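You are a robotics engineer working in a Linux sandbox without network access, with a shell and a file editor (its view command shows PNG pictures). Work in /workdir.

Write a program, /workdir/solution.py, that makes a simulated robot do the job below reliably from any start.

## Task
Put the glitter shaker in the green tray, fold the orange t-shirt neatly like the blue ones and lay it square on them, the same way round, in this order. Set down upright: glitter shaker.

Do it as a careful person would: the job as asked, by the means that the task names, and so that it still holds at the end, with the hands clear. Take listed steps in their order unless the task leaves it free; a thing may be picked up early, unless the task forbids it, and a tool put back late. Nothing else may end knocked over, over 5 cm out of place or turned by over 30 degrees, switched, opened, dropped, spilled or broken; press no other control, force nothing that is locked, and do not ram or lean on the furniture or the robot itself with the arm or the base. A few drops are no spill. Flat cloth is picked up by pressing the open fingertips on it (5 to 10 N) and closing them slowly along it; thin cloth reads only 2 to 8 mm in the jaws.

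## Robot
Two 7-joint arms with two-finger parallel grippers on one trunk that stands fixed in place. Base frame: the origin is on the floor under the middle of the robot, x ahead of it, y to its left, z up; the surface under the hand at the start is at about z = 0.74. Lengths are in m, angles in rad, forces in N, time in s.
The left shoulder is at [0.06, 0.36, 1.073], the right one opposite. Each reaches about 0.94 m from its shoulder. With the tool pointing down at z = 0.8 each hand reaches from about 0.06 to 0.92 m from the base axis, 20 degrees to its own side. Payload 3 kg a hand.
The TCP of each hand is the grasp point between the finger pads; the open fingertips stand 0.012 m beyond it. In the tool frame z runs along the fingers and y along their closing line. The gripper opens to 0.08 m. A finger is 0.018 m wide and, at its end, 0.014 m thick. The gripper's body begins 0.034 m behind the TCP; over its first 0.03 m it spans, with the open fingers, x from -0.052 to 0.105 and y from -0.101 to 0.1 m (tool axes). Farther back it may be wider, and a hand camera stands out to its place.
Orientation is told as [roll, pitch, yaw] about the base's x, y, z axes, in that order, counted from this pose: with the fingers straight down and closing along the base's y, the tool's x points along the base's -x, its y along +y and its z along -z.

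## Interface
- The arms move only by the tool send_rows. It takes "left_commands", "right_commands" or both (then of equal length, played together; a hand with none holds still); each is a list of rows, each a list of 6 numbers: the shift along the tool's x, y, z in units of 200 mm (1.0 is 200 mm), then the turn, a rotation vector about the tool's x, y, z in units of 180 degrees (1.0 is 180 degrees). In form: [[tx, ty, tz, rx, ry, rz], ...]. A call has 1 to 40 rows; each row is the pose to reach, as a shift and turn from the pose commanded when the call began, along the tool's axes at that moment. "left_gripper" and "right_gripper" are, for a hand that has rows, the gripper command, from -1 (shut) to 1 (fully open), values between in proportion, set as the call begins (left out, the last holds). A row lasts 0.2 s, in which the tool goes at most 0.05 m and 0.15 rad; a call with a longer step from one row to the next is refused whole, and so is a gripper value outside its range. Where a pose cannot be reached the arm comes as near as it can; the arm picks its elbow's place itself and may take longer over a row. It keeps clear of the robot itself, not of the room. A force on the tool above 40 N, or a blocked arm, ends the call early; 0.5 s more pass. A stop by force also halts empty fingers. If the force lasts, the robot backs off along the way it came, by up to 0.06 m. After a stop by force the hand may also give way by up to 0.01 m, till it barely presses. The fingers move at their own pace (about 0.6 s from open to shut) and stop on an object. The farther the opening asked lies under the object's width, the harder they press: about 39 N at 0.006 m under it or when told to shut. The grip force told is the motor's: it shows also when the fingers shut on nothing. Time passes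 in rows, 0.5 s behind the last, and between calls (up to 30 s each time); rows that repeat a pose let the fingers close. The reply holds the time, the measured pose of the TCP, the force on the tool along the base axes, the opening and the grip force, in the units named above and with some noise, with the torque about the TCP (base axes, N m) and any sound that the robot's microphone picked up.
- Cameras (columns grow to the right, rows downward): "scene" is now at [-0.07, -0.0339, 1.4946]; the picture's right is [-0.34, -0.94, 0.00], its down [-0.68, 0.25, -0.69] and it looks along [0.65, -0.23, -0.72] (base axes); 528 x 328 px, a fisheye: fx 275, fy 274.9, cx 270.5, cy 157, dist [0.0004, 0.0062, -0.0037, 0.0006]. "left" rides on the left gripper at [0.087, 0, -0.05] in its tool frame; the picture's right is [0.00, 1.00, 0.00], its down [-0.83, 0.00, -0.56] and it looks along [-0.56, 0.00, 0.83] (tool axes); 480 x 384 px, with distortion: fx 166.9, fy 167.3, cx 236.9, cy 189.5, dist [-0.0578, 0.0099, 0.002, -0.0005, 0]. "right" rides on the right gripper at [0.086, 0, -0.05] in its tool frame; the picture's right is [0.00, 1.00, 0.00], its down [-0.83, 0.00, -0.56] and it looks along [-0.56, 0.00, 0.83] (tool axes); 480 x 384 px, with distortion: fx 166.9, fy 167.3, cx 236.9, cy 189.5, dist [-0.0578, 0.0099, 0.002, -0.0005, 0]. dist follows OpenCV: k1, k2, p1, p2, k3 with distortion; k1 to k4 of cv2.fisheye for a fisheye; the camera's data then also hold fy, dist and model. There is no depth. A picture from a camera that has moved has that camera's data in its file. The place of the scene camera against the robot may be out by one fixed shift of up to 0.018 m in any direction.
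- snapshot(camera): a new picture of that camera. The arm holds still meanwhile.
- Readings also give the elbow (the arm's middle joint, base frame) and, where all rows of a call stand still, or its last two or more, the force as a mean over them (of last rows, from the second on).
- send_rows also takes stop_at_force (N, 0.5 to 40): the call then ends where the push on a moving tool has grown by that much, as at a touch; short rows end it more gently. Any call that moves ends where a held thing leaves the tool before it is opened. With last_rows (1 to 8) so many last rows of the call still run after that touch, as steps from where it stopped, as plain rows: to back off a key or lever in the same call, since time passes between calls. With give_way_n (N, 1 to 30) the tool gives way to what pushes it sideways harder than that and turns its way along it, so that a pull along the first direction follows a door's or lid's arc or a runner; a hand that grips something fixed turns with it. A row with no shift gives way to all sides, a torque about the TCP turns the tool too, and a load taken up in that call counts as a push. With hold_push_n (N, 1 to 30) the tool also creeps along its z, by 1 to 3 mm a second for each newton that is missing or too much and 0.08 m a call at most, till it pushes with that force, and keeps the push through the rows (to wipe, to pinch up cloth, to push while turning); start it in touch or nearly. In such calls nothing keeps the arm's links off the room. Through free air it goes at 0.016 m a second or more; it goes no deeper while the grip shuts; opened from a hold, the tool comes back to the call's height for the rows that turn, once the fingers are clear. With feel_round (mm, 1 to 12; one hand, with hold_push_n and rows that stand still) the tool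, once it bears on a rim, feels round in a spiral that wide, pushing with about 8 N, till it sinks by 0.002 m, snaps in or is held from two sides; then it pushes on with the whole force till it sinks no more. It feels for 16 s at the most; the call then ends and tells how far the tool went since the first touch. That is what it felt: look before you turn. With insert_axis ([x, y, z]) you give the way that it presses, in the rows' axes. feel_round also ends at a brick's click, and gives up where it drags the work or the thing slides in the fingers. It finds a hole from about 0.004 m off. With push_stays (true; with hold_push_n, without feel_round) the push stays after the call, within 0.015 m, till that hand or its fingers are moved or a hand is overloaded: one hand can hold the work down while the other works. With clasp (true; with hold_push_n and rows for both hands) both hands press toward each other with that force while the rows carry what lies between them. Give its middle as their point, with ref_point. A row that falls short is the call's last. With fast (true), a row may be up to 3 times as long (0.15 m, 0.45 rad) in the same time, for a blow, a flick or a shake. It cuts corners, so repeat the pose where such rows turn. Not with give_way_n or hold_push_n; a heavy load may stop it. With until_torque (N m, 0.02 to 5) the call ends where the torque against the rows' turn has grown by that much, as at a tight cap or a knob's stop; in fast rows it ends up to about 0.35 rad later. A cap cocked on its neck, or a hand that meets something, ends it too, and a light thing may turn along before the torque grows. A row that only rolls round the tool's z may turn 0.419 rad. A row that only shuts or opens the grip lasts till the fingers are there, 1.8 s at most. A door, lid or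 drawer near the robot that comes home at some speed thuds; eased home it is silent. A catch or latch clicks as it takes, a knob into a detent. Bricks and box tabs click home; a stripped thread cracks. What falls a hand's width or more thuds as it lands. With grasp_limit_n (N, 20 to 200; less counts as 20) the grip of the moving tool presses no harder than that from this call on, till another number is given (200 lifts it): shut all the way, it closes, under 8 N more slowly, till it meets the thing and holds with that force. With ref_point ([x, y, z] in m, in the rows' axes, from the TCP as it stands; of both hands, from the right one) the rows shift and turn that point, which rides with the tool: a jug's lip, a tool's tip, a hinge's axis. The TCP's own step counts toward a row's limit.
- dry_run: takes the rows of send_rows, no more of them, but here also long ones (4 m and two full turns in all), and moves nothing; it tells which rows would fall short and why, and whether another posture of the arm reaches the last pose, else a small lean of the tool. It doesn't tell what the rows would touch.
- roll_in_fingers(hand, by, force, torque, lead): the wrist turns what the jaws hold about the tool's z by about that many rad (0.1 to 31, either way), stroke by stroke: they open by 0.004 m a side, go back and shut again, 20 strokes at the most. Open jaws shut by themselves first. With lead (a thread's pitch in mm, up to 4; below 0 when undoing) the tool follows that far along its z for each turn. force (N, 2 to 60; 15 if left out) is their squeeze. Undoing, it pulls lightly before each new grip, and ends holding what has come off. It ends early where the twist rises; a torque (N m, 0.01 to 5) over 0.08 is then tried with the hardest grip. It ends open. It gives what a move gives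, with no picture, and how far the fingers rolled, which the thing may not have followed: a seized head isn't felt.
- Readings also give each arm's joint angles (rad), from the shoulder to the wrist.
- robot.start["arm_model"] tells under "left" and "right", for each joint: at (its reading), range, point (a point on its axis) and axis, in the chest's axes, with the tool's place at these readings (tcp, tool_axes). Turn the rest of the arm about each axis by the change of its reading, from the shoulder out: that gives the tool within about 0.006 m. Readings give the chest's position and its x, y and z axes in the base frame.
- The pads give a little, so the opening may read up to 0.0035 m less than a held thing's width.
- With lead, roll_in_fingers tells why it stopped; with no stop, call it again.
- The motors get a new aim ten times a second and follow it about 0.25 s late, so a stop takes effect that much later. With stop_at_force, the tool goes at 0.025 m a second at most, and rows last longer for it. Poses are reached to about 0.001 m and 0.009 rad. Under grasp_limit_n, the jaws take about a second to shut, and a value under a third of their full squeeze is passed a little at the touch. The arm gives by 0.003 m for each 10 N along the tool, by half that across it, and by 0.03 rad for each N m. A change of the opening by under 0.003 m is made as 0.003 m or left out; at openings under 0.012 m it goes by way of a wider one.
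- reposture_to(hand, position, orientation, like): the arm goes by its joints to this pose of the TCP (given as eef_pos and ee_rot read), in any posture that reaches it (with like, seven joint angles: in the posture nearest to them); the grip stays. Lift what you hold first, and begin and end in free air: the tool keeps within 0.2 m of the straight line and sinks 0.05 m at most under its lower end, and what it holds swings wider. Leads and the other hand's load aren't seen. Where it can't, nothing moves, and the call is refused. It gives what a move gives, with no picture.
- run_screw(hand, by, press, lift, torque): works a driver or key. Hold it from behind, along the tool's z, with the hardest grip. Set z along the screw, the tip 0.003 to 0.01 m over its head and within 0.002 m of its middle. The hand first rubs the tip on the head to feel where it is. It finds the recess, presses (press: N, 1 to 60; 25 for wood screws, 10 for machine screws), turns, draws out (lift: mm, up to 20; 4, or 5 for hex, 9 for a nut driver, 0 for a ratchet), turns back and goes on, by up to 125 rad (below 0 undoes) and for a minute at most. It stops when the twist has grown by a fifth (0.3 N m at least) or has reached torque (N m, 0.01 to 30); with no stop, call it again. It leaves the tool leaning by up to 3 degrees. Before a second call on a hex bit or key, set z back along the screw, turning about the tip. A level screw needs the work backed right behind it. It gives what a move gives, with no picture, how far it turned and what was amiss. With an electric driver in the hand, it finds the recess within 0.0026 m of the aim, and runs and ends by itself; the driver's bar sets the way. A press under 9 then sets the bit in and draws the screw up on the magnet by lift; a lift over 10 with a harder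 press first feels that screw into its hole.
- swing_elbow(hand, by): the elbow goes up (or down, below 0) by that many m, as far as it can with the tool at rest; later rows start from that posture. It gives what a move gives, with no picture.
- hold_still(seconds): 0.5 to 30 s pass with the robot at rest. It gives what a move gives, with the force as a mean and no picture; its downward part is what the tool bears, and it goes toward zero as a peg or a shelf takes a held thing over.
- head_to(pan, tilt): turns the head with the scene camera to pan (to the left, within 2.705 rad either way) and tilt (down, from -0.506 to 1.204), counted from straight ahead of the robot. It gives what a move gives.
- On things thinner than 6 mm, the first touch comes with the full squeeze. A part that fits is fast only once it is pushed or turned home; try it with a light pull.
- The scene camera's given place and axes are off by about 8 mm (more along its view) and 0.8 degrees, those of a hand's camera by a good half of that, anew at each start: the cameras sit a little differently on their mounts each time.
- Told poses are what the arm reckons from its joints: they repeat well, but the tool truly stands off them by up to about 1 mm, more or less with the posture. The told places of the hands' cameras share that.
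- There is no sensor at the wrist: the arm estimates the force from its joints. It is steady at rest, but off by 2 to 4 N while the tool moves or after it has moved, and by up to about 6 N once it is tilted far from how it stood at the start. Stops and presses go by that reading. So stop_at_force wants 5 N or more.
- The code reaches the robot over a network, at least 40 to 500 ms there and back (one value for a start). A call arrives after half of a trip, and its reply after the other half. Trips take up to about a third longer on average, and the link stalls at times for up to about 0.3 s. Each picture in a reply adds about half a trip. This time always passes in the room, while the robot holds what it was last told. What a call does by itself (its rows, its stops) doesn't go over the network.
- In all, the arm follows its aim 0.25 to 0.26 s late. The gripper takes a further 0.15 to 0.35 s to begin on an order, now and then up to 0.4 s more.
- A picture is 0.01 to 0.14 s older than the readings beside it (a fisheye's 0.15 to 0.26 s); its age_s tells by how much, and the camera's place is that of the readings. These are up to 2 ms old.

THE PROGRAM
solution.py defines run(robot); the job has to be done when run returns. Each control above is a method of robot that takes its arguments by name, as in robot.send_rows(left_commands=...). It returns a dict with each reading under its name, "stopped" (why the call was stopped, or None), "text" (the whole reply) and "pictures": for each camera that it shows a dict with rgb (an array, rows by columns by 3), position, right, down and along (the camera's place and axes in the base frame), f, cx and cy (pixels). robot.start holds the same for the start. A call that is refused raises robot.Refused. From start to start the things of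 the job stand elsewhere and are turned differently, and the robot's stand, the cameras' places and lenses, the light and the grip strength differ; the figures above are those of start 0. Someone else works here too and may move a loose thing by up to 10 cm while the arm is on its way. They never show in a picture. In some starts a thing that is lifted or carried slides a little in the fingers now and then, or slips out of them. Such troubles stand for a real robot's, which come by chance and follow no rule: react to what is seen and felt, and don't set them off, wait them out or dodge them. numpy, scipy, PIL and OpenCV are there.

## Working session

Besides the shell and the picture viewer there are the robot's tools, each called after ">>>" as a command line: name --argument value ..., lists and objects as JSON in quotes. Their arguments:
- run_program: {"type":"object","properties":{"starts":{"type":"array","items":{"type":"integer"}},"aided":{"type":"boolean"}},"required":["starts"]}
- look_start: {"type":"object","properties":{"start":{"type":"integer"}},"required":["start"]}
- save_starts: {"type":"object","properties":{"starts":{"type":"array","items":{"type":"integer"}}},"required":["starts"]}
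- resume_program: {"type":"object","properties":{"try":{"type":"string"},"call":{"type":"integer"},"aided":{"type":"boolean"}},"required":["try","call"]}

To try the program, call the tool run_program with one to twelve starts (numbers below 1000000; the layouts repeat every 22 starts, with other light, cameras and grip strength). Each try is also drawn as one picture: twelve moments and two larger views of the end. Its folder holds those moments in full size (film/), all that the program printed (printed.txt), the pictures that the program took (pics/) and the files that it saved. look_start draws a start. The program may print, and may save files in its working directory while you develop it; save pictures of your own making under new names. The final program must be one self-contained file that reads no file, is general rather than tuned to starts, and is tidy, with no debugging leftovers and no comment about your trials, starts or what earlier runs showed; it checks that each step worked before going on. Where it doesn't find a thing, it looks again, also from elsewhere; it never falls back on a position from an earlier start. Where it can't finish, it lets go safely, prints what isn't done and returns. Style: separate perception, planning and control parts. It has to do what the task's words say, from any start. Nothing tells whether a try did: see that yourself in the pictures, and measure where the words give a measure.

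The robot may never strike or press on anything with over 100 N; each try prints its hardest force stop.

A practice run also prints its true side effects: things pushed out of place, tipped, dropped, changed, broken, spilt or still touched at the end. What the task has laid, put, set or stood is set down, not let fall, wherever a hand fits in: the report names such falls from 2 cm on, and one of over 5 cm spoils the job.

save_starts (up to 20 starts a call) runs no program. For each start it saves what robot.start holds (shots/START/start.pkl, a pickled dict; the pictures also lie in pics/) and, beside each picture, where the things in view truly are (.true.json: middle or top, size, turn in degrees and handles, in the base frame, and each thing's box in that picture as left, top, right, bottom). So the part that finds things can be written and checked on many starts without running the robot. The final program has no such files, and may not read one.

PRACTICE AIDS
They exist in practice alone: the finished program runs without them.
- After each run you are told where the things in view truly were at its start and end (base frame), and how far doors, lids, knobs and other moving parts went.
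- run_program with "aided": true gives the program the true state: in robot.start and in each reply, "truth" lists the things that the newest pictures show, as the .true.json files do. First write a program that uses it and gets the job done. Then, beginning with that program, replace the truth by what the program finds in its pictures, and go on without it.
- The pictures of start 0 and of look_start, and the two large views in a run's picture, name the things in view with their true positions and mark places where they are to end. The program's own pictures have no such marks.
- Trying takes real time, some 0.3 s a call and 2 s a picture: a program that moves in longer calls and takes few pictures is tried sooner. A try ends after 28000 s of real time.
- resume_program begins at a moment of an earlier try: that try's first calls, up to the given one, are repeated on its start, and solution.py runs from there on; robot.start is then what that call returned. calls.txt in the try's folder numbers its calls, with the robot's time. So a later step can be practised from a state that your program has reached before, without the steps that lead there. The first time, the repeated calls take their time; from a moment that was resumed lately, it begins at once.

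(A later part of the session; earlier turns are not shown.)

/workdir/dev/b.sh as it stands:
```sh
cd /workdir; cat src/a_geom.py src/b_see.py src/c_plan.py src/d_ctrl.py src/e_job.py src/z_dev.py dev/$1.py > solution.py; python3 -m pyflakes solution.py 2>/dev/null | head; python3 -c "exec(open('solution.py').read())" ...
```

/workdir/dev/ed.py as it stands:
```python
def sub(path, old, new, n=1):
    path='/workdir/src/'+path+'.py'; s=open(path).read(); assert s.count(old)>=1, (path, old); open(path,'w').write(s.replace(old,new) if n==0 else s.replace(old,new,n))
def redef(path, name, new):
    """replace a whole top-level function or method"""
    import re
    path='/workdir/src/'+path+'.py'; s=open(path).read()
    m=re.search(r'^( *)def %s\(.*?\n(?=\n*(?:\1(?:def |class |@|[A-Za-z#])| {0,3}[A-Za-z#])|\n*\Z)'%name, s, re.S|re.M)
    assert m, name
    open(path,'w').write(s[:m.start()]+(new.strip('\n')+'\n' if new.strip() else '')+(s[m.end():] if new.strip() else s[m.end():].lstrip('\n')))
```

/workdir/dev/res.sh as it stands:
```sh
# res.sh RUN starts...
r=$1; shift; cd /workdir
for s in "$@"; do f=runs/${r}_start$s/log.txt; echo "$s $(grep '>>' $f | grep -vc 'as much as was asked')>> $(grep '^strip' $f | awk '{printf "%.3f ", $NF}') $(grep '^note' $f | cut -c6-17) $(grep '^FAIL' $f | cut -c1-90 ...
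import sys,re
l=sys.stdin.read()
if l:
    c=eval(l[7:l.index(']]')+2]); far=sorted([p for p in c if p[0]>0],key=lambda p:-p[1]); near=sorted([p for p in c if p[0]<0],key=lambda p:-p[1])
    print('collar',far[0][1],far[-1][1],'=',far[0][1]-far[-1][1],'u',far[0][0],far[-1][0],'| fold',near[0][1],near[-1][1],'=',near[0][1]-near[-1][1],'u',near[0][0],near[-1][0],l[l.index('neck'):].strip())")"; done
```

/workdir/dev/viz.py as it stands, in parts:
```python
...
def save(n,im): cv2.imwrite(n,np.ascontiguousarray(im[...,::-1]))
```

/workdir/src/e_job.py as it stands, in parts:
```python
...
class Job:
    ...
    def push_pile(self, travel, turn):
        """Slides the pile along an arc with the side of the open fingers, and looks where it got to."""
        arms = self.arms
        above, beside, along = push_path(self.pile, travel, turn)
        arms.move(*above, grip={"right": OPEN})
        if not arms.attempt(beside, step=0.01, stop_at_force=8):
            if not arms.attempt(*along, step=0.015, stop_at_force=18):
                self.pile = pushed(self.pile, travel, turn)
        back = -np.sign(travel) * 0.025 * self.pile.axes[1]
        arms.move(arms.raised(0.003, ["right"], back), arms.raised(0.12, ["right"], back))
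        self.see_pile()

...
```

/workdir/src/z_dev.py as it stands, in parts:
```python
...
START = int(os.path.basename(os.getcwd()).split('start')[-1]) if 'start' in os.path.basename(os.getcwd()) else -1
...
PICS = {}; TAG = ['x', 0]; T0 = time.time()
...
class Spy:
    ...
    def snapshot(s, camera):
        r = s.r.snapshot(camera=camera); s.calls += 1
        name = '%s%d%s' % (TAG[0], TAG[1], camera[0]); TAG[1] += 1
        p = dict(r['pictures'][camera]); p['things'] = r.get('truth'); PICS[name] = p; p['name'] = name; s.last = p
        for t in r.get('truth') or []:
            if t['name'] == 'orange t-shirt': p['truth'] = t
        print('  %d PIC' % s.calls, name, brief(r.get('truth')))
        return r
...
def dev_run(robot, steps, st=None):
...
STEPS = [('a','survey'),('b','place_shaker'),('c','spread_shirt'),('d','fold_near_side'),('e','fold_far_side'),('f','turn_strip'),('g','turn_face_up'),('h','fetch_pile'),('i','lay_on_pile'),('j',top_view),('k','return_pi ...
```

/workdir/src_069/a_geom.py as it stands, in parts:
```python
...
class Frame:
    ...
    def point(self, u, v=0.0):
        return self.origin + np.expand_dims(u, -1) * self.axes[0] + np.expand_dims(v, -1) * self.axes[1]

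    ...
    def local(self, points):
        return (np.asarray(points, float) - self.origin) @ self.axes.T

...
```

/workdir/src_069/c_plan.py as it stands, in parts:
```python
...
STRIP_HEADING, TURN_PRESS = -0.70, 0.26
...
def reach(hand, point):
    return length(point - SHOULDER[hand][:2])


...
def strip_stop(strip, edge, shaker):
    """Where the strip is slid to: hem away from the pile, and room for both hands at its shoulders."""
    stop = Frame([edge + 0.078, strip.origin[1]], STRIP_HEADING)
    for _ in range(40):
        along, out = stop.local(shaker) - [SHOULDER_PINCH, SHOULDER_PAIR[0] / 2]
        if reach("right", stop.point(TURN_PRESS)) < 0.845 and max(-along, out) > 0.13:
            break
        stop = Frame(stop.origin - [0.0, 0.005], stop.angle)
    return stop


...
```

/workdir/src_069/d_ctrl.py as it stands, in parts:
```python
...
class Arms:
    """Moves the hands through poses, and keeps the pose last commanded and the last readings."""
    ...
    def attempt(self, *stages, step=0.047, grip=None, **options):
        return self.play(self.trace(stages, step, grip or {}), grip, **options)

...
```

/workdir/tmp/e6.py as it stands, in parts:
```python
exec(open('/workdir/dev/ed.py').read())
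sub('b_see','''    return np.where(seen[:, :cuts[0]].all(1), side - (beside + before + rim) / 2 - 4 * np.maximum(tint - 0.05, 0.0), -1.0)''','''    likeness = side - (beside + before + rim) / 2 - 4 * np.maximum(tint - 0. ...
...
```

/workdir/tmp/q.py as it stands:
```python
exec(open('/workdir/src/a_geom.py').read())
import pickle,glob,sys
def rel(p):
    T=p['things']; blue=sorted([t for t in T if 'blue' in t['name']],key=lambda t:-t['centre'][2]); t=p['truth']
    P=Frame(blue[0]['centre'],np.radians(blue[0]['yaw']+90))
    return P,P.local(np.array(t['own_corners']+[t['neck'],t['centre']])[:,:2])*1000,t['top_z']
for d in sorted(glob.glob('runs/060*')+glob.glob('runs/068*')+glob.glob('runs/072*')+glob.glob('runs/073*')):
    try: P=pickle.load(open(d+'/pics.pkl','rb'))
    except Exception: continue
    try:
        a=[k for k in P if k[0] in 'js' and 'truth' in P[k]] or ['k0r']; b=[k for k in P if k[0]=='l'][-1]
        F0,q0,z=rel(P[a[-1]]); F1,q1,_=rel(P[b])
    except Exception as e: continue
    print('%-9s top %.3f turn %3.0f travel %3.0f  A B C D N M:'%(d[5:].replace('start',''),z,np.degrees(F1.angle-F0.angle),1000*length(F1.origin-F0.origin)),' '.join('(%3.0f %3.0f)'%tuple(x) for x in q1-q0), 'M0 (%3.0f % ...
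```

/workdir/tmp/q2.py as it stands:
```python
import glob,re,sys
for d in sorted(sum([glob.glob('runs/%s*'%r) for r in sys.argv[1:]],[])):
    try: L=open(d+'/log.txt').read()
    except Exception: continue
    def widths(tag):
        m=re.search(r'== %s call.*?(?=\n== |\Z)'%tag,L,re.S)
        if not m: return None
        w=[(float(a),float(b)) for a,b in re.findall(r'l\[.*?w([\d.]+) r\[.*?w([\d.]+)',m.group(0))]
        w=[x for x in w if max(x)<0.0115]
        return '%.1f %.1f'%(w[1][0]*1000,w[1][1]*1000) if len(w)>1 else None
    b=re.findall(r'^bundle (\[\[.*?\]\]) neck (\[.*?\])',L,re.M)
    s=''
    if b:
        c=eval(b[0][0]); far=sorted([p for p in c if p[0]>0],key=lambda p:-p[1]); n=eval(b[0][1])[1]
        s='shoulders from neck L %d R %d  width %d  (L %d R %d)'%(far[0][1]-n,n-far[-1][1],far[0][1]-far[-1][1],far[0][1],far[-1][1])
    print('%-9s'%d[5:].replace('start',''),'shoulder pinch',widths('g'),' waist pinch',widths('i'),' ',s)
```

```bash
cd /workdir; grep -n -i 'SHOULDER_P\|WAIST\b\|WAIST_P\|WAIST =' dev/*.py src_044/*.py src_055/*.py | grep -v 'dev/t2[0-9]\|mkst\|faceup' | cut -c1-220; ls -la --time-style=+%H:%M dev/t*.py dev/e2*.py dev/e30.py; ls runs/072_start239
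```

```text
dev/_x.py:7:    A = job.arms; waist, pile = job.waist, job.pile; sp, ap = V['splay'], V['apart']
dev/_x.py:8:    job.pinch_pair(waist, 0.0, sp, ap, V['opening'])
dev/_x.py:11:    A.attempt(toed(pair(waist, 0.0, TABLE + 0.10, sp, ap), V['toe'] / 2), toed(pair(waist, 0.04, TABLE + 0.24, sp, ap), V['toe']),
dev/_x.py:12:              toed(dict(pair(waist, 0.04, PILE_TOP + 0.27, sp, ap), hold=2 * q), V['toe']), over(u0, 0.27, hold=3 * q), step=0.04)
dev/plans.py:5:    t0=time.time(); W=turning_place(e,Frame(t,0.2),np.array(t)).moved(-WAIST_PINCH); P=Frame(p,np.radians(p[2])); tr,tu=fetching_push(P,W,e); G=pushed(P,tr,tu); b=returning_push(G,P); H=pushed(G,*b)
dev/plans.py:6:    print(s,'waist',W.origin.round(3),'push %.3f %.2f'%(tr,tu),np.round(push_offset(P,tr,tu),3),G.origin.round(3),round(np.degrees(G.angle)),'reach %.3f'%laying_reach(G),'back',np.round(b,2),np.round(push_
dev/t5.py:3:    rise=[shoulder_holds(job.strip, SHOULDER_PINCH+u, TABLE+z) for u,z in ((0.0,0.08),(0.06,0.24),(0.13,0.40))]
dev/t5.py:10:    job.strip=Frame([0.84+SHOULDER_PINCH,y],np.pi)
dev/t8.py:6:    A = job.arms; waist, pile = job.waist, job.pile; sp, ap = V['splay'], V['apart']
dev/t8.py:7:    job.pinch_pair(waist, 0.0, sp, ap, V['opening'])
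dev/t8.py:10:    A.attempt(toed(pair(waist, 0.0, TABLE + 0.10, sp, ap), V['toe'] / 2), toed(pair(waist, 0.04, TABLE + 0.24, sp, ap), V['toe']),
dev/t8.py:11:              toed(dict(pair(waist, 0.04, PILE_TOP + 0.27, sp, ap), hold=2 * q), V['toe']), over(u0, 0.27, hold=3 * q), step=0.04)
src_044/c_plan.py:20:SHOULDERS_APART, SHOULDER_PINCH = 0.155, 0.022
src_044/c_plan.py:222:        along, out = stop.local(shaker) - [SHOULDER_PINCH, SHOULDERS_APART / 2]
src_044/c_plan.py:276:    rise = [shoulder_holds(strip, SHOULDER_PINCH + u, TABLE + z) for u, z in ((0.0, 0.08), (0.06, 0.24), (0.13, 0.40))]
src_044/e_job.py:237:            poses = shoulder_holds(self.strip, SHOULDER_PINCH, TABLE + 0.015)
src_055/b_see.py:231:        waist = np.array([0.17, side + WAIST_OUT])
src_055/b_see.py:232:        neck = tip(points[points[:, 1] < waist[1]], -0.3) + [0.0, NECK_OUT]
src_055/b_see.py:233:        frame = Frame(frame.world(neck), frame.angle + bearing(neck - waist)).moved(-SHIRT_LONG)
src_055/b_see.py:247:def fit_waist(outline, frame):
src_055/c_plan.py:20:PAIR_APART, SHOULDER_PINCH, WAIST_PINCH = 0.16, 0.022, 0.185
src_055/c_plan.py:21:WAIST = [0.2, 0.16, 0.055, 0.0]
src_055/c_plan.py:231:        along, out = stop.local(shaker) - [SHOULDER_PINCH, PAIR_APART / 2]
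src_055/c_plan.py:254:    rise = [pair(strip, SHOULDER_PINCH + u, TABLE + z) for u, z in ((0.0, 0.08), (0.06, 0.24), (0.13, 0.40))]
src_055/c_plan.py:290:def fetching_push(pile, waist, edge):
src_055/c_plan.py:292:    camera = waist.point(0.0, -PAIR_APART / 2 - 0.105)
src_055/c_plan.py:296:        faults = [laying_reach(stop) - 0.845, 2 * (corners[:, 1].max() - waist.origin[1] + STRIP_WIDE / 2 + 0.03),
src_055/c_plan.py:326:def lay_folded(waist, pile):
src_055/c_plan.py:327:    """From the pinch at the waist up until both halves hang, then onto the pile: far end first, fold last."""
src_055/c_plan.py:328:    splay, apart, _, extra = WAIST
src_055/c_plan.py:331:    rise = [pair(waist, 0.0, TABLE + 0.10, splay + extra / 2, apart), pair(waist, 0.04, TABLE + 0.24, splay + extra, apart), dict(pair(waist, 0.04, PILE_TOP + 0.27, splay + extra, apart), hold=2),
src_055/e_job.py:15:        self.edge = self.tray = self.shaker = self.shirt = self.strip = self.waist = self.pile = self.pile_home = None
src_055/e_job.py:237:            if self.pinch_pair(self.strip, SHOULDER_PINCH):
src_055/e_job.py:247:        self.waist = place.moved(-WAIST_PINCH)
src_055/e_job.py:248:        self.see_waist()
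src_055/e_job.py:250:    def see_waist(self):
src_055/e_job.py:251:        x, y = self.waist.origin
src_055/e_job.py:254:        self.waist, wide = fit_waist(outline, self.waist)
src_055/e_job.py:255:        print("strip waist", self.waist.origin, np.degrees(self.waist.angle), wide)
src_055/e_job.py:270:            self.push_pile(*fetching_push(self.pile, self.waist, self.edge))
src_055/e_job.py:281:            if self.pinch_pair(self.waist, 0.0, *WAIST[:3]):
src_055/e_job.py:283:            self.see_waist()
src_055/e_job.py:285:            raise Trouble("cannot get hold of the waist")
src_055/e_job.py:286:        rise, lay = lay_folded(self.waist, self.pile)
-rw-r--r-- 1 agent agent 1015 04:55 dev/e2.py
-rw-r--r-- 1 agent agent 1321 07:01 dev/e20.py
-rw-r--r-- 1 agent agent  788 07:06 dev/e21.py
-rw-r--r-- 1 agent agent 2006 07:12 dev/e22.py
-rw-r--r-- 1 agent agent 2249 07:17 dev/e23.py
-rw-r--r-- 1 agent agent  517 07:23 dev/e24.py
-rw-r--r-- 1 agent agent  298 07:29 dev/e25.py
-rw-r--r-- 1 agent agent 1050 07:35 dev/e26.py
-rw-r--r-- 1 agent agent  851 07:37 dev/e27.py
-rw-r--r-- 1 agent agent  956 07:44 dev/e28.py
-rw-r--r-- 1 agent agent 1880 07:49 dev/e29.py
-rw-r--r-- 1 agent agent 2299 07:56 dev/e30.py
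-rw-r--r-- 1 agent agent   42 14:27 dev/t1.py
-rw-r--r-- 1 agent agent 1236 15:16 dev/t10.py
-rw-r--r-- 1 agent agent 1225 15:33 dev/t11.py
-rw-r--r-- 1 agent agent 2127 15:42 dev/t12.py
-rw-r--r-- 1 agent agent   46 10:44 dev/t2.py
-rw-r--r-- 1 agent agent  587 16:36 dev/t20.py
-rw-r--r-- 1 agent agent 1330 16:52 dev/t21.py
-rw-r--r-- 1 agent agent 1343 17:22 dev/t22.py
-rw-r--r-- 1 agent agent 1212 17:40 dev/t23.py
-rw-r--r-- 1 agent agent 2422 11:10 dev/t3.py
-rw-r--r-- 1 agent agent 2438 11:28 dev/t4.py
-rw-r--r-- 1 agent agent 2173 09:34 dev/t5.py
-rw-r--r-- 1 agent agent 2550 09:53 dev/t6.py
-rw-r--r-- 1 agent agent 1106 09:55 dev/t7.py
-rw-r--r-- 1 agent agent 2097 12:16 dev/t8.py
-rw-r--r-- 1 agent agent  501 15:12 dev/t9.py
-rw-r--r-- 1 agent agent 1265 17:21 dev/tops.py
-rw-r--r-- 1 agent agent 1639 10:42 dev/tsh.py
calls.txt
film
film.png
log.txt
pics
pics.pkl
printed.txt
solution.py
states.pkl
```

```bash
cd /workdir; python3 - <<'E'
exec(open('/workdir/dev/ed.py').read())
sub('e_job','''        """Slides the pile along an arc with the side of the open fingers, and looks where it got to."""''','''        """Slides the pile along an arc with the side of the open fingers, and looks where it got to.

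        With the shirt on top it goes in one brisk stroke, since cloth creeps on a pile that is nudged along.
        """''')
sub('e_job','''            if not arms.attempt(*along, step=0.015, stop_at_force=18):
''','''            pace = dict(step=0.026) if self.laden else dict(step=0.015, stop_at_force=18)
            if not arms.attempt(*along, **pace):
''')
sub('c_plan','''        along, out = stop.local(shaker) - [SHOULDER_PINCH, SHOULDER_PAIR[0] / 2]
        if reach("right", stop.point(TURN_PRESS)) < 0.845 and max(-along, out) > 0.13:''','''        along, out = stop.local(shaker)
        if reach("right", stop.point(TURN_PRESS)) < 0.845 and (along < -0.108 or out > 0.21):''')
E
cat > dev/t24.py <<'E'
SHOULDER_PAIR, SHOULDER_PINCH = ((0.12, 0.28), 0.026) if START % 2 else ((0.10, 0.33), 0.028)
WAIST_PINCH = 0.207 - SHOULDER_PINCH
NEAT = 0.06
_carry = Arms.carry
def carry(self, *stages, **kw):
    _carry(self, *stages, **kw)
    if TAG[0] in 'gi' and not any(k.startswith(TAG[0]) for k in PICS):
        self.robot.snapshot('right'); self.robot.snapshot('left')
Arms.carry = carry
def run(robot):
    dev_run(robot, STEPS)
E
bash dev/b.sh t24
```

```text
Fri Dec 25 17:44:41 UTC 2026
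```

>>> run_program --starts '[239,240,237,236,233,226,241,238,15,14,21,12]' --aided true

```text
start 239: the program ran to its end; ended at 294 s after 134 calls; force stops 0; side effects: none; picture: runs/076_start239/film.png
truly, at the start (base frame, m): glitter shaker middle [0.66, -0.283, 0.766], turned 158.0 degrees; green tray top [0.773, 0.348, 0.744], turned -77.0 degrees; orange t-shirt middle [0.781, 0.059, 0.75], its own corners (two of the hem, then the upper outer ends) [[0.717, 0.152, 0.767], [0.696, 0.111, 0.742], [0.779, 0.243, 0.758], [0.755, -0.212, 0.741]], the middle of its top edge [0.752, -0.022, 0.772], 42% lying open; small tray middle [0.773, 0.348, 0.752], turned -77.0 degrees
truly, at the end (base frame, m): glitter shaker middle [0.765, 0.345, 0.77], turned 158.0 degrees; green tray top [0.773, 0.348, 0.744], turned -77.0 degrees; orange t-shirt middle [0.723, -0.471, 0.795], its own corners (two of the hem, then the upper outer ends) [[0.814, -0.501, 0.792], [0.788, -0.55, 0.79], [0.808, -0.489, 0.8], [0.799, -0.467, 0.792]], the middle of its top edge [0.838, -0.511, 0.779], 29% lying open; folded blue t-shirt middle [0.726, -0.469, 0.771], turned -113.0 degrees; folded blue t-shirt middle [0.731, -0.475, 0.75], turned -115.0 degrees; small tray middle [0.773, 0.348, 0.752], turned -77.0 degrees
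DONE

start 240: the program ran to its end; ended at 281 s after 134 calls; force stops 0; side effects: none; picture: runs/076_start240/film.png
truly, at the start (base frame, m): glitter shaker middle [0.631, -0.247, 0.766], turned 143.0 degrees; green tray top [0.761, 0.285, 0.744], turned -55.0 degrees; orange t-shirt middle [0.688, 0.012, 0.75], its own corners (two of the hem, then the upper outer ends) [[0.617, 0.1, 0.767], [0.599, 0.058, 0.742], [0.672, 0.195, 0.758], [0.682, -0.261, 0.741]], the middle of its top edge [0.665, -0.071, 0.772], 42% lying open; folded blue t-shirt middle [0.706, -0.526, 0.771], turned -111.0 degrees; folded blue t-shirt middle [0.712, -0.535, 0.75], turned -113.0 degrees; small tray middle [0.761, 0.285, 0.752], turned -55.0 degrees
truly, at the end (base frame, m): glitter shaker middle [0.754, 0.289, 0.77], turned 114.0 degrees; green tray top [0.761, 0.285, 0.744], turned -55.0 degrees; orange t-shirt middle [0.692, -0.518, 0.796], its own corners (two of the hem, then the upper outer ends) [[0.793, -0.52, 0.783], [0.756, -0.596, 0.795], [0.767, -0.535, 0.797], [0.758, -0.483, 0.79]], the middle of its top edge [0.805, -0.572, 0.78], 28% lying open; folded blue t-shirt middle [0.697, -0.516, 0.771], turned -113.0 degrees; folded blue t-shirt middle [0.703, -0.521, 0.75], turned -115.0 degrees; small tray middle [0.761, 0.285, 0.752], turned -55.0 degrees
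DONE

start 237: the program ran to its end; ended at 289 s after 136 calls; force stops 0; side effects: none; picture: runs/076_start237/film.png
truly, at the start (base frame, m): glitter shaker middle [0.695, -0.235, 0.766], turned 15.0 degrees; green tray top [0.652, 0.351, 0.744], turned -92.0 degrees; orange t-shirt middle [0.754, 0.089, 0.75], its own corners (two of the hem, then the upper outer ends) [[0.694, 0.186, 0.767], [0.672, 0.146, 0.742], [0.761, 0.274, 0.758], [0.714, -0.18, 0.741]], the middle of its top edge [0.72, 0.01, 0.772], 42% lying open; small tray middle [0.652, 0.351, 0.752], turned -92.0 degrees; folded blue t-shirt middle [0.757, -0.425, 0.771], turned -104.0 degrees; folded blue t-shirt middle [0.764, -0.438, 0.75], turned -106.0 degrees
truly, at the end (base frame, m): glitter shaker middle [0.65, 0.352, 0.77], turned -29.0 degrees; green tray top [0.652, 0.351, 0.744], turned -92.0 degrees; orange t-shirt middle [0.739, -0.427, 0.797], its own corners (two of the hem, then the upper outer ends) [[0.853, -0.438, 0.783], [0.834, -0.488, 0.789], [0.805, -0.437, 0.806], [0.783, -0.45, 0.79]], the middle of its top edge [0.832, -0.448, 0.828], 24% lying open; folded blue t-shirt middle [0.748, -0.417, 0.771], turned -103.0 degrees; small tray middle [0.652, 0.351, 0.752], turned -92.0 degrees; folded blue t-shirt middle [0.755, -0.43, 0.75], turned -105.0 degrees
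DONE

start 236: the program ran to its end; ended at 289 s after 131 calls; force stops 0; side effects: none; picture: runs/076_start236/film.png
truly, at the start (base frame, m): glitter shaker middle [0.596, -0.2, 0.766], turned 52.0 degrees; green tray top [0.792, 0.428, 0.744], turned -126.0 degrees; orange t-shirt middle [0.759, 0.162, 0.75], its own corners (two of the hem, then the upper outer ends) [[0.693, 0.254, 0.767], [0.674, 0.213, 0.742], [0.753, 0.347, 0.758], [0.739, -0.11, 0.741]], the middle of its top edge [0.732, 0.081, 0.772], 42% lying open
truly, at the end (base frame, m): glitter shaker middle [0.787, 0.426, 0.77], turned 52.0 degrees; green tray top [0.792, 0.428, 0.744], turned -126.0 degrees; orange t-shirt middle [0.767, -0.392, 0.793], its own corners (two of the hem, then the upper outer ends) [[0.868, -0.391, 0.787], [0.854, -0.464, 0.787], [0.831, -0.383, 0.799], [0.823, -0.39, 0.798]], the middle of its top edge [0.894, -0.419, 0.778], 28% lying open; folded blue t-shirt middle [0.772, -0.39, 0.771], turned -105.0 degrees; folded blue t-shirt middle [0.78, -0.4, 0.75], turned -106.0 degrees; small tray middle [0.792, 0.428, 0.752], turned -126.0 degrees
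DONE

start 233: the program ran to its end; ended at 306 s after 133 calls; force stops 0; side effects: none; picture: runs/076_start233/film.png
truly, at the start (base frame, m): glitter shaker middle [0.63, -0.32, 0.766], turned 38.0 degrees; green tray top [0.758, 0.342, 0.744], turned -78.0 degrees; orange t-shirt middle [0.726, 0.051, 0.75], its own corners (two of the hem, then the upper outer ends) [[0.66, 0.143, 0.767], [0.64, 0.102, 0.742], [0.72, 0.236, 0.758], [0.704, -0.221, 0.741]], the middle of its top edge [0.698, -0.03, 0.772], 42% lying open; small tray middle [0.758, 0.342, 0.752], turned -78.0 degrees
truly, at the end (base frame, m): glitter shaker middle [0.75, 0.344, 0.77], turned 56.0 degrees; green tray top [0.758, 0.342, 0.744], turned -78.0 degrees; orange t-shirt middle [0.736, -0.504, 0.794], its own corners (two of the hem, then the upper outer ends) [[0.83, -0.51, 0.786], [0.828, -0.563, 0.791], [0.806, -0.489, 0.804], [0.79, -0.501, 0.798]], the middle of its top edge [0.847, -0.536, 0.783], 27% lying open; folded blue t-shirt middle [0.743, -0.498, 0.771], turned -105.0 degrees; folded blue t-shirt middle [0.75, -0.51, 0.75], turned -107.0 degrees; small tray middle [0.758, 0.342, 0.752], turned -78.0 degrees
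DONE

start 226: the program ran to its end; ended at 316 s after 133 calls; force stops 0; side effects: none; picture: runs/076_start226/film.png
truly, at the start (base frame, m): glitter shaker middle [0.662, -0.22, 0.766], turned 36.0 degrees; green tray top [0.736, 0.392, 0.744], turned -91.0 degrees; orange t-shirt middle [0.785, 0.103, 0.75], its own corners (two of the hem, then the upper outer ends) [[0.719, 0.195, 0.767], [0.7, 0.154, 0.742], [0.779, 0.288, 0.758], [0.765, -0.169, 0.741]], the middle of its top edge [0.758, 0.022, 0.772], 42% lying open; small tray middle [0.736, 0.392, 0.752], turned -91.0 degrees
truly, at the end (base frame, m): glitter shaker middle [0.73, 0.392, 0.77], turned 36.0 degrees; green tray top [0.736, 0.392, 0.744], turned -91.0 degrees; orange t-shirt middle [0.71, -0.425, 0.798], its own corners (two of the hem, then the upper outer ends) [[0.809, -0.436, 0.786], [0.796, -0.484, 0.788], [0.776, -0.403, 0.809], [0.756, -0.442, 0.787]], the middle of its top edge [0.807, -0.45, 0.786], 25% lying open; folded blue t-shirt middle [0.71, -0.421, 0.771], turned -108.0 degrees; folded blue t-shirt middle [0.717, -0.431, 0.75], turned -111.0 degrees; small tray middle [0.736, 0.392, 0.752], turned -91.0 degrees
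DONE

start 241: the program ran to its end; ended at 289 s after 138 calls; force stops 0; side effects: none; picture: runs/076_start241/film.png
truly, at the start (base frame, m): glitter shaker middle [0.656, -0.312, 0.766], turned -108.0 degrees; green tray top [0.818, 0.237, 0.744], turned -81.0 degrees; orange t-shirt middle [0.74, -0.038, 0.75], its own corners (two of the hem, then the upper outer ends) [[0.675, 0.055, 0.767], [0.655, 0.014, 0.742], [0.737, 0.146, 0.758], [0.715, -0.309, 0.741]], the middle of its top edge [0.711, -0.119, 0.772], 42% lying open; small tray middle [0.818, 0.237, 0.752], turned -81.0 degrees
truly, at the end (base frame, m): glitter shaker middle [0.814, 0.235, 0.77], turned -127.0 degrees; green tray top [0.818, 0.237, 0.744], turned -81.0 degrees; orange t-shirt middle [0.772, -0.469, 0.795], its own corners (two of the hem, then the upper outer ends) [[0.844, -0.458, 0.793], [0.857, -0.529, 0.786], [0.818, -0.494, 0.787], [0.817, -0.439, 0.801]], the middle of its top edge [0.901, -0.475, 0.777], 28% lying open; folded blue t-shirt middle [0.777, -0.47, 0.771], turned -94.0 degrees; folded blue t-shirt middle [0.785, -0.48, 0.75], turned -96.0 degrees; small tray middle [0.818, 0.237, 0.752], turned -81.0 degrees
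DONE

start 238: the program ran to its end; ended at 299 s after 138 calls; force stops 0; side effects: none; picture: runs/076_start238/film.png
truly, at the start (base frame, m): glitter shaker middle [0.729, -0.305, 0.766], turned -120.0 degrees; green tray top [0.743, 0.315, 0.744], turned -118.0 degrees; orange t-shirt middle [0.704, 0.048, 0.75], its own corners (two of the hem, then the upper outer ends) [[0.648, 0.146, 0.767], [0.624, 0.108, 0.742], [0.718, 0.232, 0.758], [0.653, -0.22, 0.741]], the middle of its top edge [0.667, -0.03, 0.772], 42% lying open; small tray middle [0.743, 0.315, 0.752], turned -118.0 degrees; folded blue t-shirt middle [0.684, -0.468, 0.771], turned -96.0 degrees; folded blue t-shirt middle [0.693, -0.482, 0.75], turned -99.0 degrees
truly, at the end (base frame, m): glitter shaker middle [0.736, 0.314, 0.77], turned -163.0 degrees; green tray top [0.743, 0.315, 0.744], turned -118.0 degrees; orange t-shirt middle [0.671, -0.466, 0.798], its own corners (two of the hem, then the upper outer ends) [[0.774, -0.459, 0.793], [0.76, -0.551, 0.783], [0.709, -0.45, 0.81], [0.731, -0.434, 0.794]], the middle of its top edge [0.765, -0.48, 0.784], 25% lying open; folded blue t-shirt middle [0.682, -0.464, 0.771], turned -98.0 degrees; folded blue t-shirt middle [0.691, -0.478, 0.75], turned -100.0 degrees; small tray middle [0.743, 0.315, 0.752], turned -118.0 degrees
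DONE

start 15: the program ran to its end; ended at 352 s after 136 calls; force stops 0; side effects: none; picture: runs/076_start15/film.png
truly, at the start (base frame, m): glitter shaker middle [0.67, -0.227, 0.766], turned 88.0 degrees; green tray top [0.793, 0.328, 0.744], turned -62.0 degrees; orange t-shirt middle [0.76, 0.047, 0.75], its own corners (two of the hem, then the upper outer ends) [[0.701, 0.144, 0.767], [0.678, 0.104, 0.742], [0.768, 0.232, 0.758], [0.719, -0.222, 0.741]], the middle of its top edge [0.726, -0.032, 0.772], 42% lying open; small tray middle [0.793, 0.328, 0.752], turned -62.0 degrees
truly, at the end (base frame, m): glitter shaker middle [0.79, 0.328, 0.77], turned 60.0 degrees; green tray top [0.793, 0.328, 0.744], turned -62.0 degrees; orange t-shirt middle [0.741, -0.49, 0.795], its own corners (two of the hem, then the upper outer ends) [[0.833, -0.439, 0.784], [0.851, -0.5, 0.787], [0.78, -0.44, 0.797], [0.791, -0.464, 0.789]], the middle of its top edge [0.85, -0.466, 0.783], 27% lying open; folded blue t-shirt middle [0.746, -0.487, 0.771], turned -76.0 degrees; folded blue t-shirt middle [0.759, -0.485, 0.75], turned -79.0 degrees; small tray middle [0.793, 0.328, 0.752], turned -62.0 degrees
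DONE

start 14: the program ran to its end; ended at 273 s after 133 calls; force stops 0; side effects: none; picture: runs/076_start14/film.png
truly, at the start (base frame, m): glitter shaker middle [0.788, -0.342, 0.766], turned 146.0 degrees; green tray top [0.68, 0.333, 0.744], turned -52.0 degrees; orange t-shirt middle [0.808, 0.06, 0.75], its own corners (two of the hem, then the upper outer ends) [[0.74, 0.151, 0.767], [0.721, 0.109, 0.742], [0.797, 0.245, 0.758], [0.795, -0.212, 0.741]], the middle of its top edge [0.783, -0.021, 0.772], 42% lying open; small tray middle [0.68, 0.333, 0.752], turned -52.0 degrees; folded blue t-shirt middle [0.78, -0.501, 0.771], turned -89.0 degrees
truly, at the end (base frame, m): glitter shaker middle [0.676, 0.336, 0.77], turned 88.0 degrees; green tray top [0.68, 0.333, 0.744], turned -52.0 degrees; orange t-shirt middle [0.771, -0.505, 0.796], its own corners (two of the hem, then the upper outer ends) [[0.87, -0.489, 0.783], [0.871, -0.548, 0.786], [0.825, -0.474, 0.801], [0.836, -0.511, 0.793]], the middle of its top edge [0.873, -0.512, 0.788], 25% lying open; folded blue t-shirt middle [0.77, -0.5, 0.771], turned -94.0 degrees; small tray middle [0.68, 0.333, 0.752], turned -52.0 degrees; folded blue t-shirt middle [0.779, -0.511, 0.75], turned -97.0 degrees
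DONE

start 21: the program ran to its end; ended at 302 s after 133 calls; force stops 0; side effects: none; picture: runs/076_start21/film.png
truly, at the start (base frame, m): glitter shaker middle [0.656, -0.312, 0.766], turned -108.0 degrees; green tray top [0.818, 0.237, 0.744], turned -81.0 degrees; orange t-shirt middle [0.74, -0.038, 0.75], its own corners (two of the hem, then the upper outer ends) [[0.675, 0.055, 0.767], [0.655, 0.014, 0.742], [0.737, 0.146, 0.758], [0.715, -0.309, 0.741]], the middle of its top edge [0.711, -0.119, 0.772], 42% lying open; small tray middle [0.818, 0.237, 0.752], turned -81.0 degrees; folded blue t-shirt middle [0.786, -0.478, 0.771], turned -91.0 degrees; folded blue t-shirt middle [0.796, -0.488, 0.75], turned -94.0 degrees
truly, at the end (base frame, m): glitter shaker middle [0.808, 0.242, 0.77], turned -111.0 degrees; green tray top [0.818, 0.237, 0.744], turned -81.0 degrees; orange t-shirt middle [0.776, -0.472, 0.794], its own corners (two of the hem, then the upper outer ends) [[0.875, -0.448, 0.785], [0.872, -0.522, 0.788], [0.845, -0.439, 0.799], [0.843, -0.444, 0.793]], the middle of its top edge [0.898, -0.478, 0.778], 27% lying open; folded blue t-shirt middle [0.776, -0.473, 0.771], turned -94.0 degrees; folded blue t-shirt middle [0.785, -0.484, 0.75], turned -97.0 degrees; small tray middle [0.818, 0.237, 0.752], turned -81.0 degrees
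DONE

start 12: the program ran to its end; ended at 333 s after 134 calls; force stops 0; side effects: none; picture: runs/076_start12/film.png
truly, at the start (base frame, m): glitter shaker middle [0.647, -0.236, 0.766], turned -32.0 degrees; green tray top [0.719, 0.327, 0.744], turned -82.0 degrees; orange t-shirt middle [0.766, 0.045, 0.75], its own corners (two of the hem, then the upper outer ends) [[0.702, 0.139, 0.767], [0.681, 0.098, 0.742], [0.765, 0.229, 0.758], [0.737, -0.226, 0.741]], the middle of its top edge [0.736, -0.036, 0.772], 42% lying open; small tray middle [0.719, 0.327, 0.752], turned -82.0 degrees; folded blue t-shirt middle [0.769, -0.462, 0.771], turned -97.0 degrees; folded blue t-shirt middle [0.778, -0.477, 0.75], turned -99.0 degrees
truly, at the end (base frame, m): glitter shaker middle [0.717, 0.327, 0.77], turned -33.0 degrees; green tray top [0.719, 0.327, 0.744], turned -82.0 degrees; orange t-shirt middle [0.756, -0.457, 0.794], its own corners (two of the hem, then the upper outer ends) [[0.863, -0.458, 0.786], [0.851, -0.507, 0.789], [0.819, -0.435, 0.797], [0.813, -0.467, 0.792]], the middle of its top edge [0.874, -0.476, 0.783], 27% lying open; folded blue t-shirt middle [0.766, -0.459, 0.771], turned -100.0 degrees; folded blue t-shirt middle [0.774, -0.473, 0.75], turned -103.0 degrees; small tray middle [0.719, 0.327, 0.752], turned -82.0 degrees
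DONE
```

```bash
cd /workdir; python3 tmp/q2.py 076; sed -i "s/glob.glob('runs\/060\*').*glob.glob('runs\/073\*')/glob.glob('runs\/%s*'%sys.argv[1])/" tmp/q.py; python3 tmp/q.py 076; bash dev/res.sh 076 239 237 233 241 15 21 240 236 226 238 14 12;  python3 dev/faceup.py 076 >/dev/null; cp tmp/b.png tmp/a.png; python3 dev/tops.py 076 l 239 237 233 241 15 21 240 236 226 238 14 12; python3 - <<'E'
from PIL import Image
a,b=Image.open('tmp/a.png'),Image.open('tmp/b.png'); W=Image.new('RGB',(1600,a.height+b.height)); W.paste(a,(0,0)); W.paste(b,(0,a.height)); W.save('tmp/b.png')
E
```

```text
076_12    shoulder pinch 5.1 3.7  waist pinch 5.9 5.5   shoulders from neck L 100 R 108  width 208  (L 105 R -103)
076_14    shoulder pinch 5.0 3.5  waist pinch 7.2 7.0   shoulders from neck L 109 R 107  width 216  (L 106 R -110)
076_15    shoulder pinch 2.1 3.7  waist pinch 7.6 4.2   shoulders from neck L 116 R 109  width 225  (L 112 R -113)
076_21    shoulder pinch 3.5 3.5  waist pinch 5.1 4.3   shoulders from neck L 98 R 109  width 207  (L 104 R -103)
076_226   shoulder pinch 4.9 3.2  waist pinch 6.7 5.9   shoulders from neck L 102 R 109  width 211  (L 109 R -102)
076_233   shoulder pinch 5.9 5.1  waist pinch 7.0 6.6   shoulders from neck L 105 R 106  width 211  (L 96 R -115)
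076_236   shoulder pinch 5.5 4.3  waist pinch 6.7 5.5   shoulders from neck L 97 R 116  width 213  (L 107 R -106)
076_237   shoulder pinch 2.4 3.9  waist pinch 6.0 4.8   shoulders from neck L 56 R 111  width 167  (L 51 R -116)
076_238   shoulder pinch 4.8 3.0  waist pinch 4.4 5.6   shoulders from neck L 76 R 92  width 168  (L 72 R -96)
076_239   shoulder pinch 5.1 4.5  waist pinch 7.0 4.8   shoulders from neck L 111 R 118  width 229  (L 119 R -110)
076_240   shoulder pinch 4.8 2.4  waist pinch 7.5 4.5   shoulders from neck L 98 R 109  width 207  (L 93 R -114)
076_241   shoulder pinch 6.2 2.7  waist pinch 5.1 6.2   shoulders from neck L 98 R 108  width 206  (L 102 R -104)
076_12    top 0.814 turn -46 travel 272  A B C D N M: (  2  -3) ( -1  -4) (  1  -2) (  0  -2) (  1  -3) (  0  -1) M0 (-10   1)
076_14    top 0.820 turn -38 travel 310  A B C D N M: (  0  -3) ( -1  -3) (  1  -1) ( -1  -3) ( -1  -2) ( -0  -2) M0 (  1  -3)
076_15    top 0.816 turn -17 travel 264  A B C D N M: ( -1  -2) ( -0  -1) (  0  -1) ( -1  -2) (  1  -1) (  0  -2) M0 ( -6   0)
076_21    top 0.815 turn -45 travel 248  A B C D N M: (  3  -2) (  1  -3) (  1  -1) (  1  -2) (  1  -2) (  1  -1) M0 ( -1   2)
076_226   top 0.823 turn -49 travel 237  A B C D N M: ( -0  -7) ( -1  -5) (  0  -5) ( -0  -5) ( -1  -5) (  0  -3) M0 (  1  -1)
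076_233   top 0.817 turn -49 travel 306  A B C D N M: (  2  -1) (  1  -2) (  1  -1) (  0  -2) (  2  -1) (  1  -1) M0 ( -7  -6)
076_236   top 0.814 turn -53 travel 198  A B C D N M: (  0  -5) ( -2  -8) (  0  -6) ( -0  -6) (  1  -7) ( -1  -4) M0 ( -3   1)
076_237   top 0.832 turn -51 travel 222  A B C D N M: ( -1  -7) ( -1  -7) ( -1  -6) ( -2  -5) ( -2  -7) ( -2  -4) M0 ( -5  -8)
076_238   top 0.836 turn -31 travel 252  A B C D N M: (  1  -2) (  1  -3) (  0  -1) (  1  -2) (  1  -1) (  1  -2) M0 (-12  -2)
076_239   top 0.817 turn -60 travel 258  A B C D N M: ( -1  -4) ( -1  -4) ( -2  -3) ( -0  -3) ( -1  -3) ( -1  -3) M0 ( -1  -0)
076_240   top 0.817 turn -55 travel 300  A B C D N M: (  1  -4) ( -1  -4) (  0  -4) (  1  -3) (  0  -5) ( -0  -1) M0 ( -4  -2)
076_241   top 0.819 turn -44 travel 235  A B C D N M: ( -1  -2) ( -0  -1) ( -1  -1) ( -0  -1) ( -1  -0) (  0  -1) M0 ( -5   2)
239 0>> 0.187 0.187 0.175  misfit 0.016  collar 115 -113 = 228 u 111 111 | fold 81 -82 = 163 u -116 -118 neck [120, 5] top 0.817 home [-10, 12] 1
237 0>> 0.193 0.195 0.174  misfit 0.026  collar 44 -123 = 167 u 117 73 | fold 81 -86 = 167 u -113 -121 neck [89, -11] top 0.83 home [-8, 10] 2
233 0>> 0.193 0.196 0.180  misfit 0.013  collar 95 -118 = 213 u 108 98 | fold 84 -92 = 176 u -119 -118 neck [110, -10] top 0.817 home [-4, 6] -3
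241 0>> 0.194 0.194 0.181  misfit 0.015  collar 102 -104 = 206 u 122 106 | fold 81 -86 = 167 u -126 -110 neck [124, 4] top 0.819 home [-8, 9] -3
15 0>> 0.199 0.200 0.172  misfit 0.017  collar 111 -114 = 225 u 94 100 | fold 75 -82 = 157 u -118 -120 neck [106, -5] top 0.816 home [-5, 8] -5
21 0>> 0.193 0.195 0.179  misfit 0.011  collar 103 -105 = 208 u 116 114 | fold 90 -84 = 174 u -115 -111 neck [122, 4] top 0.815 home [-9, 6] -2
240 0>> 0.182 0.185 0.177  misfit 0.013  collar 96 -118 = 214 u 116 95 | fold 88 -82 = 170 u -111 -118 neck [121, -9] top 0.817 home [-9, 12] -1
236 0>> 0.198 0.201 0.188  misfit 0.009  collar 102 -113 = 215 u 114 111 | fold 90 -94 = 184 u -121 -120 neck [125, 4] top 0.814 home [-4, 4] 0
226 0>> 0.196 0.197 0.174  misfit 0.008  collar 104 -106 = 210 u 98 109 | fold 84 -91 = 175 u -108 -112 neck [101, 2] top 0.823 home [-13, 15] -1
238 0>> 0.199 0.200 0.194  misfit 0.018  collar 71 -97 = 168 u 105 92 | fold 85 -103 = 188 u -111 -112 neck [84, -4] top 0.836 home [-1, 8] -1
14 0>> 0.192 0.193 0.166  misfit 0.014  collar 104 -111 = 215 u 104 99 | fold 77 -90 = 167 u -112 -119 neck [104, -5] top 0.819 home [-8, 7] -4
12 0>> 0.194 0.197 0.183  misfit 0.014  collar 102 -106 = 208 u 105 91 | fold 92 -82 = 174 u -113 -125 neck [109, 2] top 0.814 home [-2, 7] -3
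```

View /workdir/tmp/b.png

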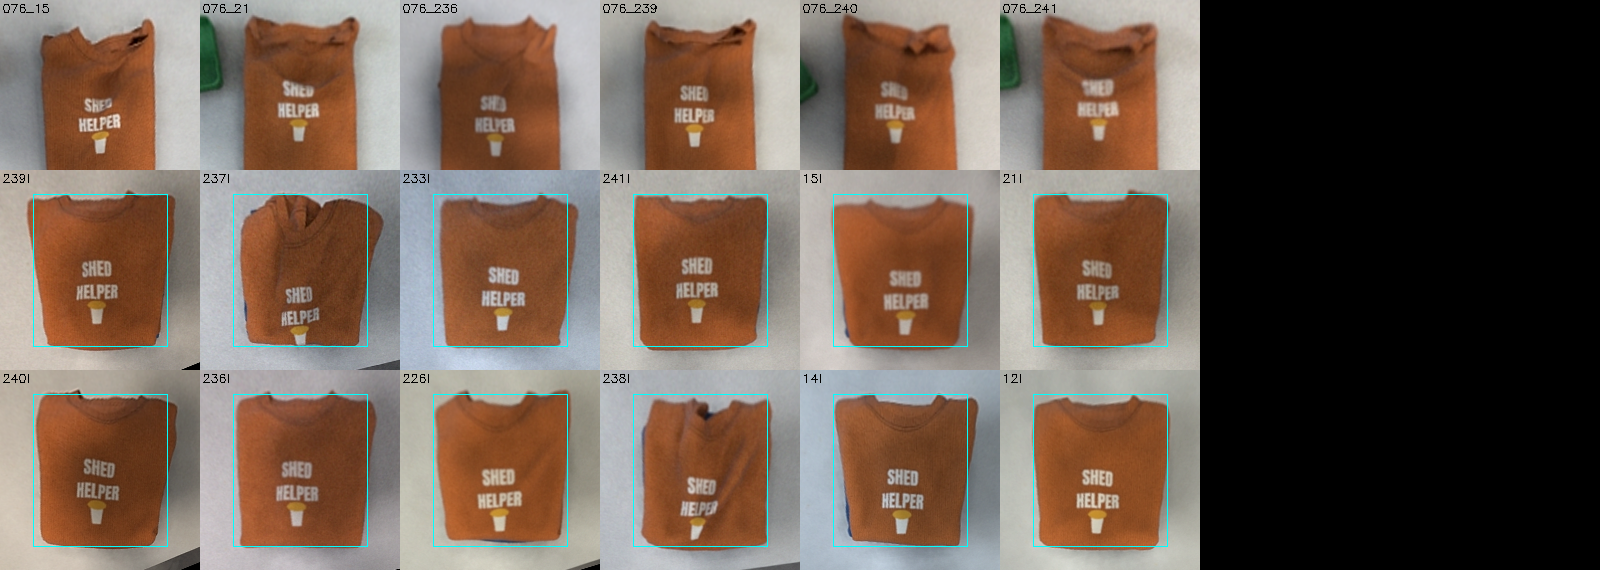

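```bash
cd /workdir; ls; ls src dev; diff -r src src_069; wc -l src/*
```

```text
dev
pics
runs
shots
solution.py
src
src_044
src_055
src_063
src_069
start0
tmp
dev:
_x.py
b.sh
base.py
cam.py
dbg.py
ds.py
e1.py
e10.py
e11.py
e12.py
e13.py
e14.py
e15.py
e16.py
e17.py
e18.py
e19.py
e2.py
e20.py
e21.py
e22.py
e23.py
e24.py
e25.py
e26.py
e27.py
e28.py
e29.py
e3.py
e30.py
e4.py
e5.py
e6.py
e7.py
e8.py
e9.py
ed.py
faceup.py
fin.py
fin2.py
final.sh
grid.py
hang.py
judge.py
kin.py
laid.py
lg.sh
mk.sh
mkst.py
multi.py
ov.py
pick.py
pinch.py
plans.py
res.sh
rs.sh
rv.sh
sheet.py
show.sh
sum.sh
t1.py
t10.py
t11.py
t12.py
t2.py
t20.py
t21.py
t22.py
t23.py
t24.py
t3.py
t4.py
t5.py
t6.py
t7.py
t8.py
t9.py
tops.py
tsh.py
util.py
viz.py
zoomsh.py

src:
a_geom.py
b_see.py
c_plan.py
d_ctrl.py
e_job.py
f_run.py
z_dev.py
diff -r src/c_plan.py src_069/c_plan.py
251,252c251,252
<         along, out = stop.local(shaker)
<         if reach("right", stop.point(TURN_PRESS)) < 0.845 and (along < -0.108 or out > 0.21):
---
>         along, out = stop.local(shaker) - [SHOULDER_PINCH, SHOULDER_PAIR[0] / 2]
>         if reach("right", stop.point(TURN_PRESS)) < 0.845 and max(-along, out) > 0.13:
diff -r src/e_job.py src_069/e_job.py
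284,287c284
<         """Slides the pile along an arc with the side of the open fingers, and looks where it got to.
< 
<         With the shirt on top it goes in one brisk stroke, since cloth creeps on a pile that is nudged along.
<         """
---
>         """Slides the pile along an arc with the side of the open fingers, and looks where it got to."""
292,293c289
<             pace = dict(step=0.026) if self.laden else dict(step=0.015, stop_at_force=18)
<             if not arms.attempt(*along, **pace):
---
>             if not arms.attempt(*along, step=0.015, stop_at_force=18):
diff -r src/z_dev.py src_069/z_dev.py
51c51
<     job.eyes.shifts = st['shifts']; job.arms.pose.update({h: Pose(*p) for h, p in st['pose'].items()})
---
>     job.eyes.shifts = st['shifts']; job.arms.pose = {h: Pose(*p) for h, p in st['pose'].items()}
  131 src/a_geom.py
  266 src/b_see.py
  395 src/c_plan.py
  152 src/d_ctrl.py
  352 src/e_job.py
   26 src/f_run.py
   83 src/z_dev.py
 1405 total
```

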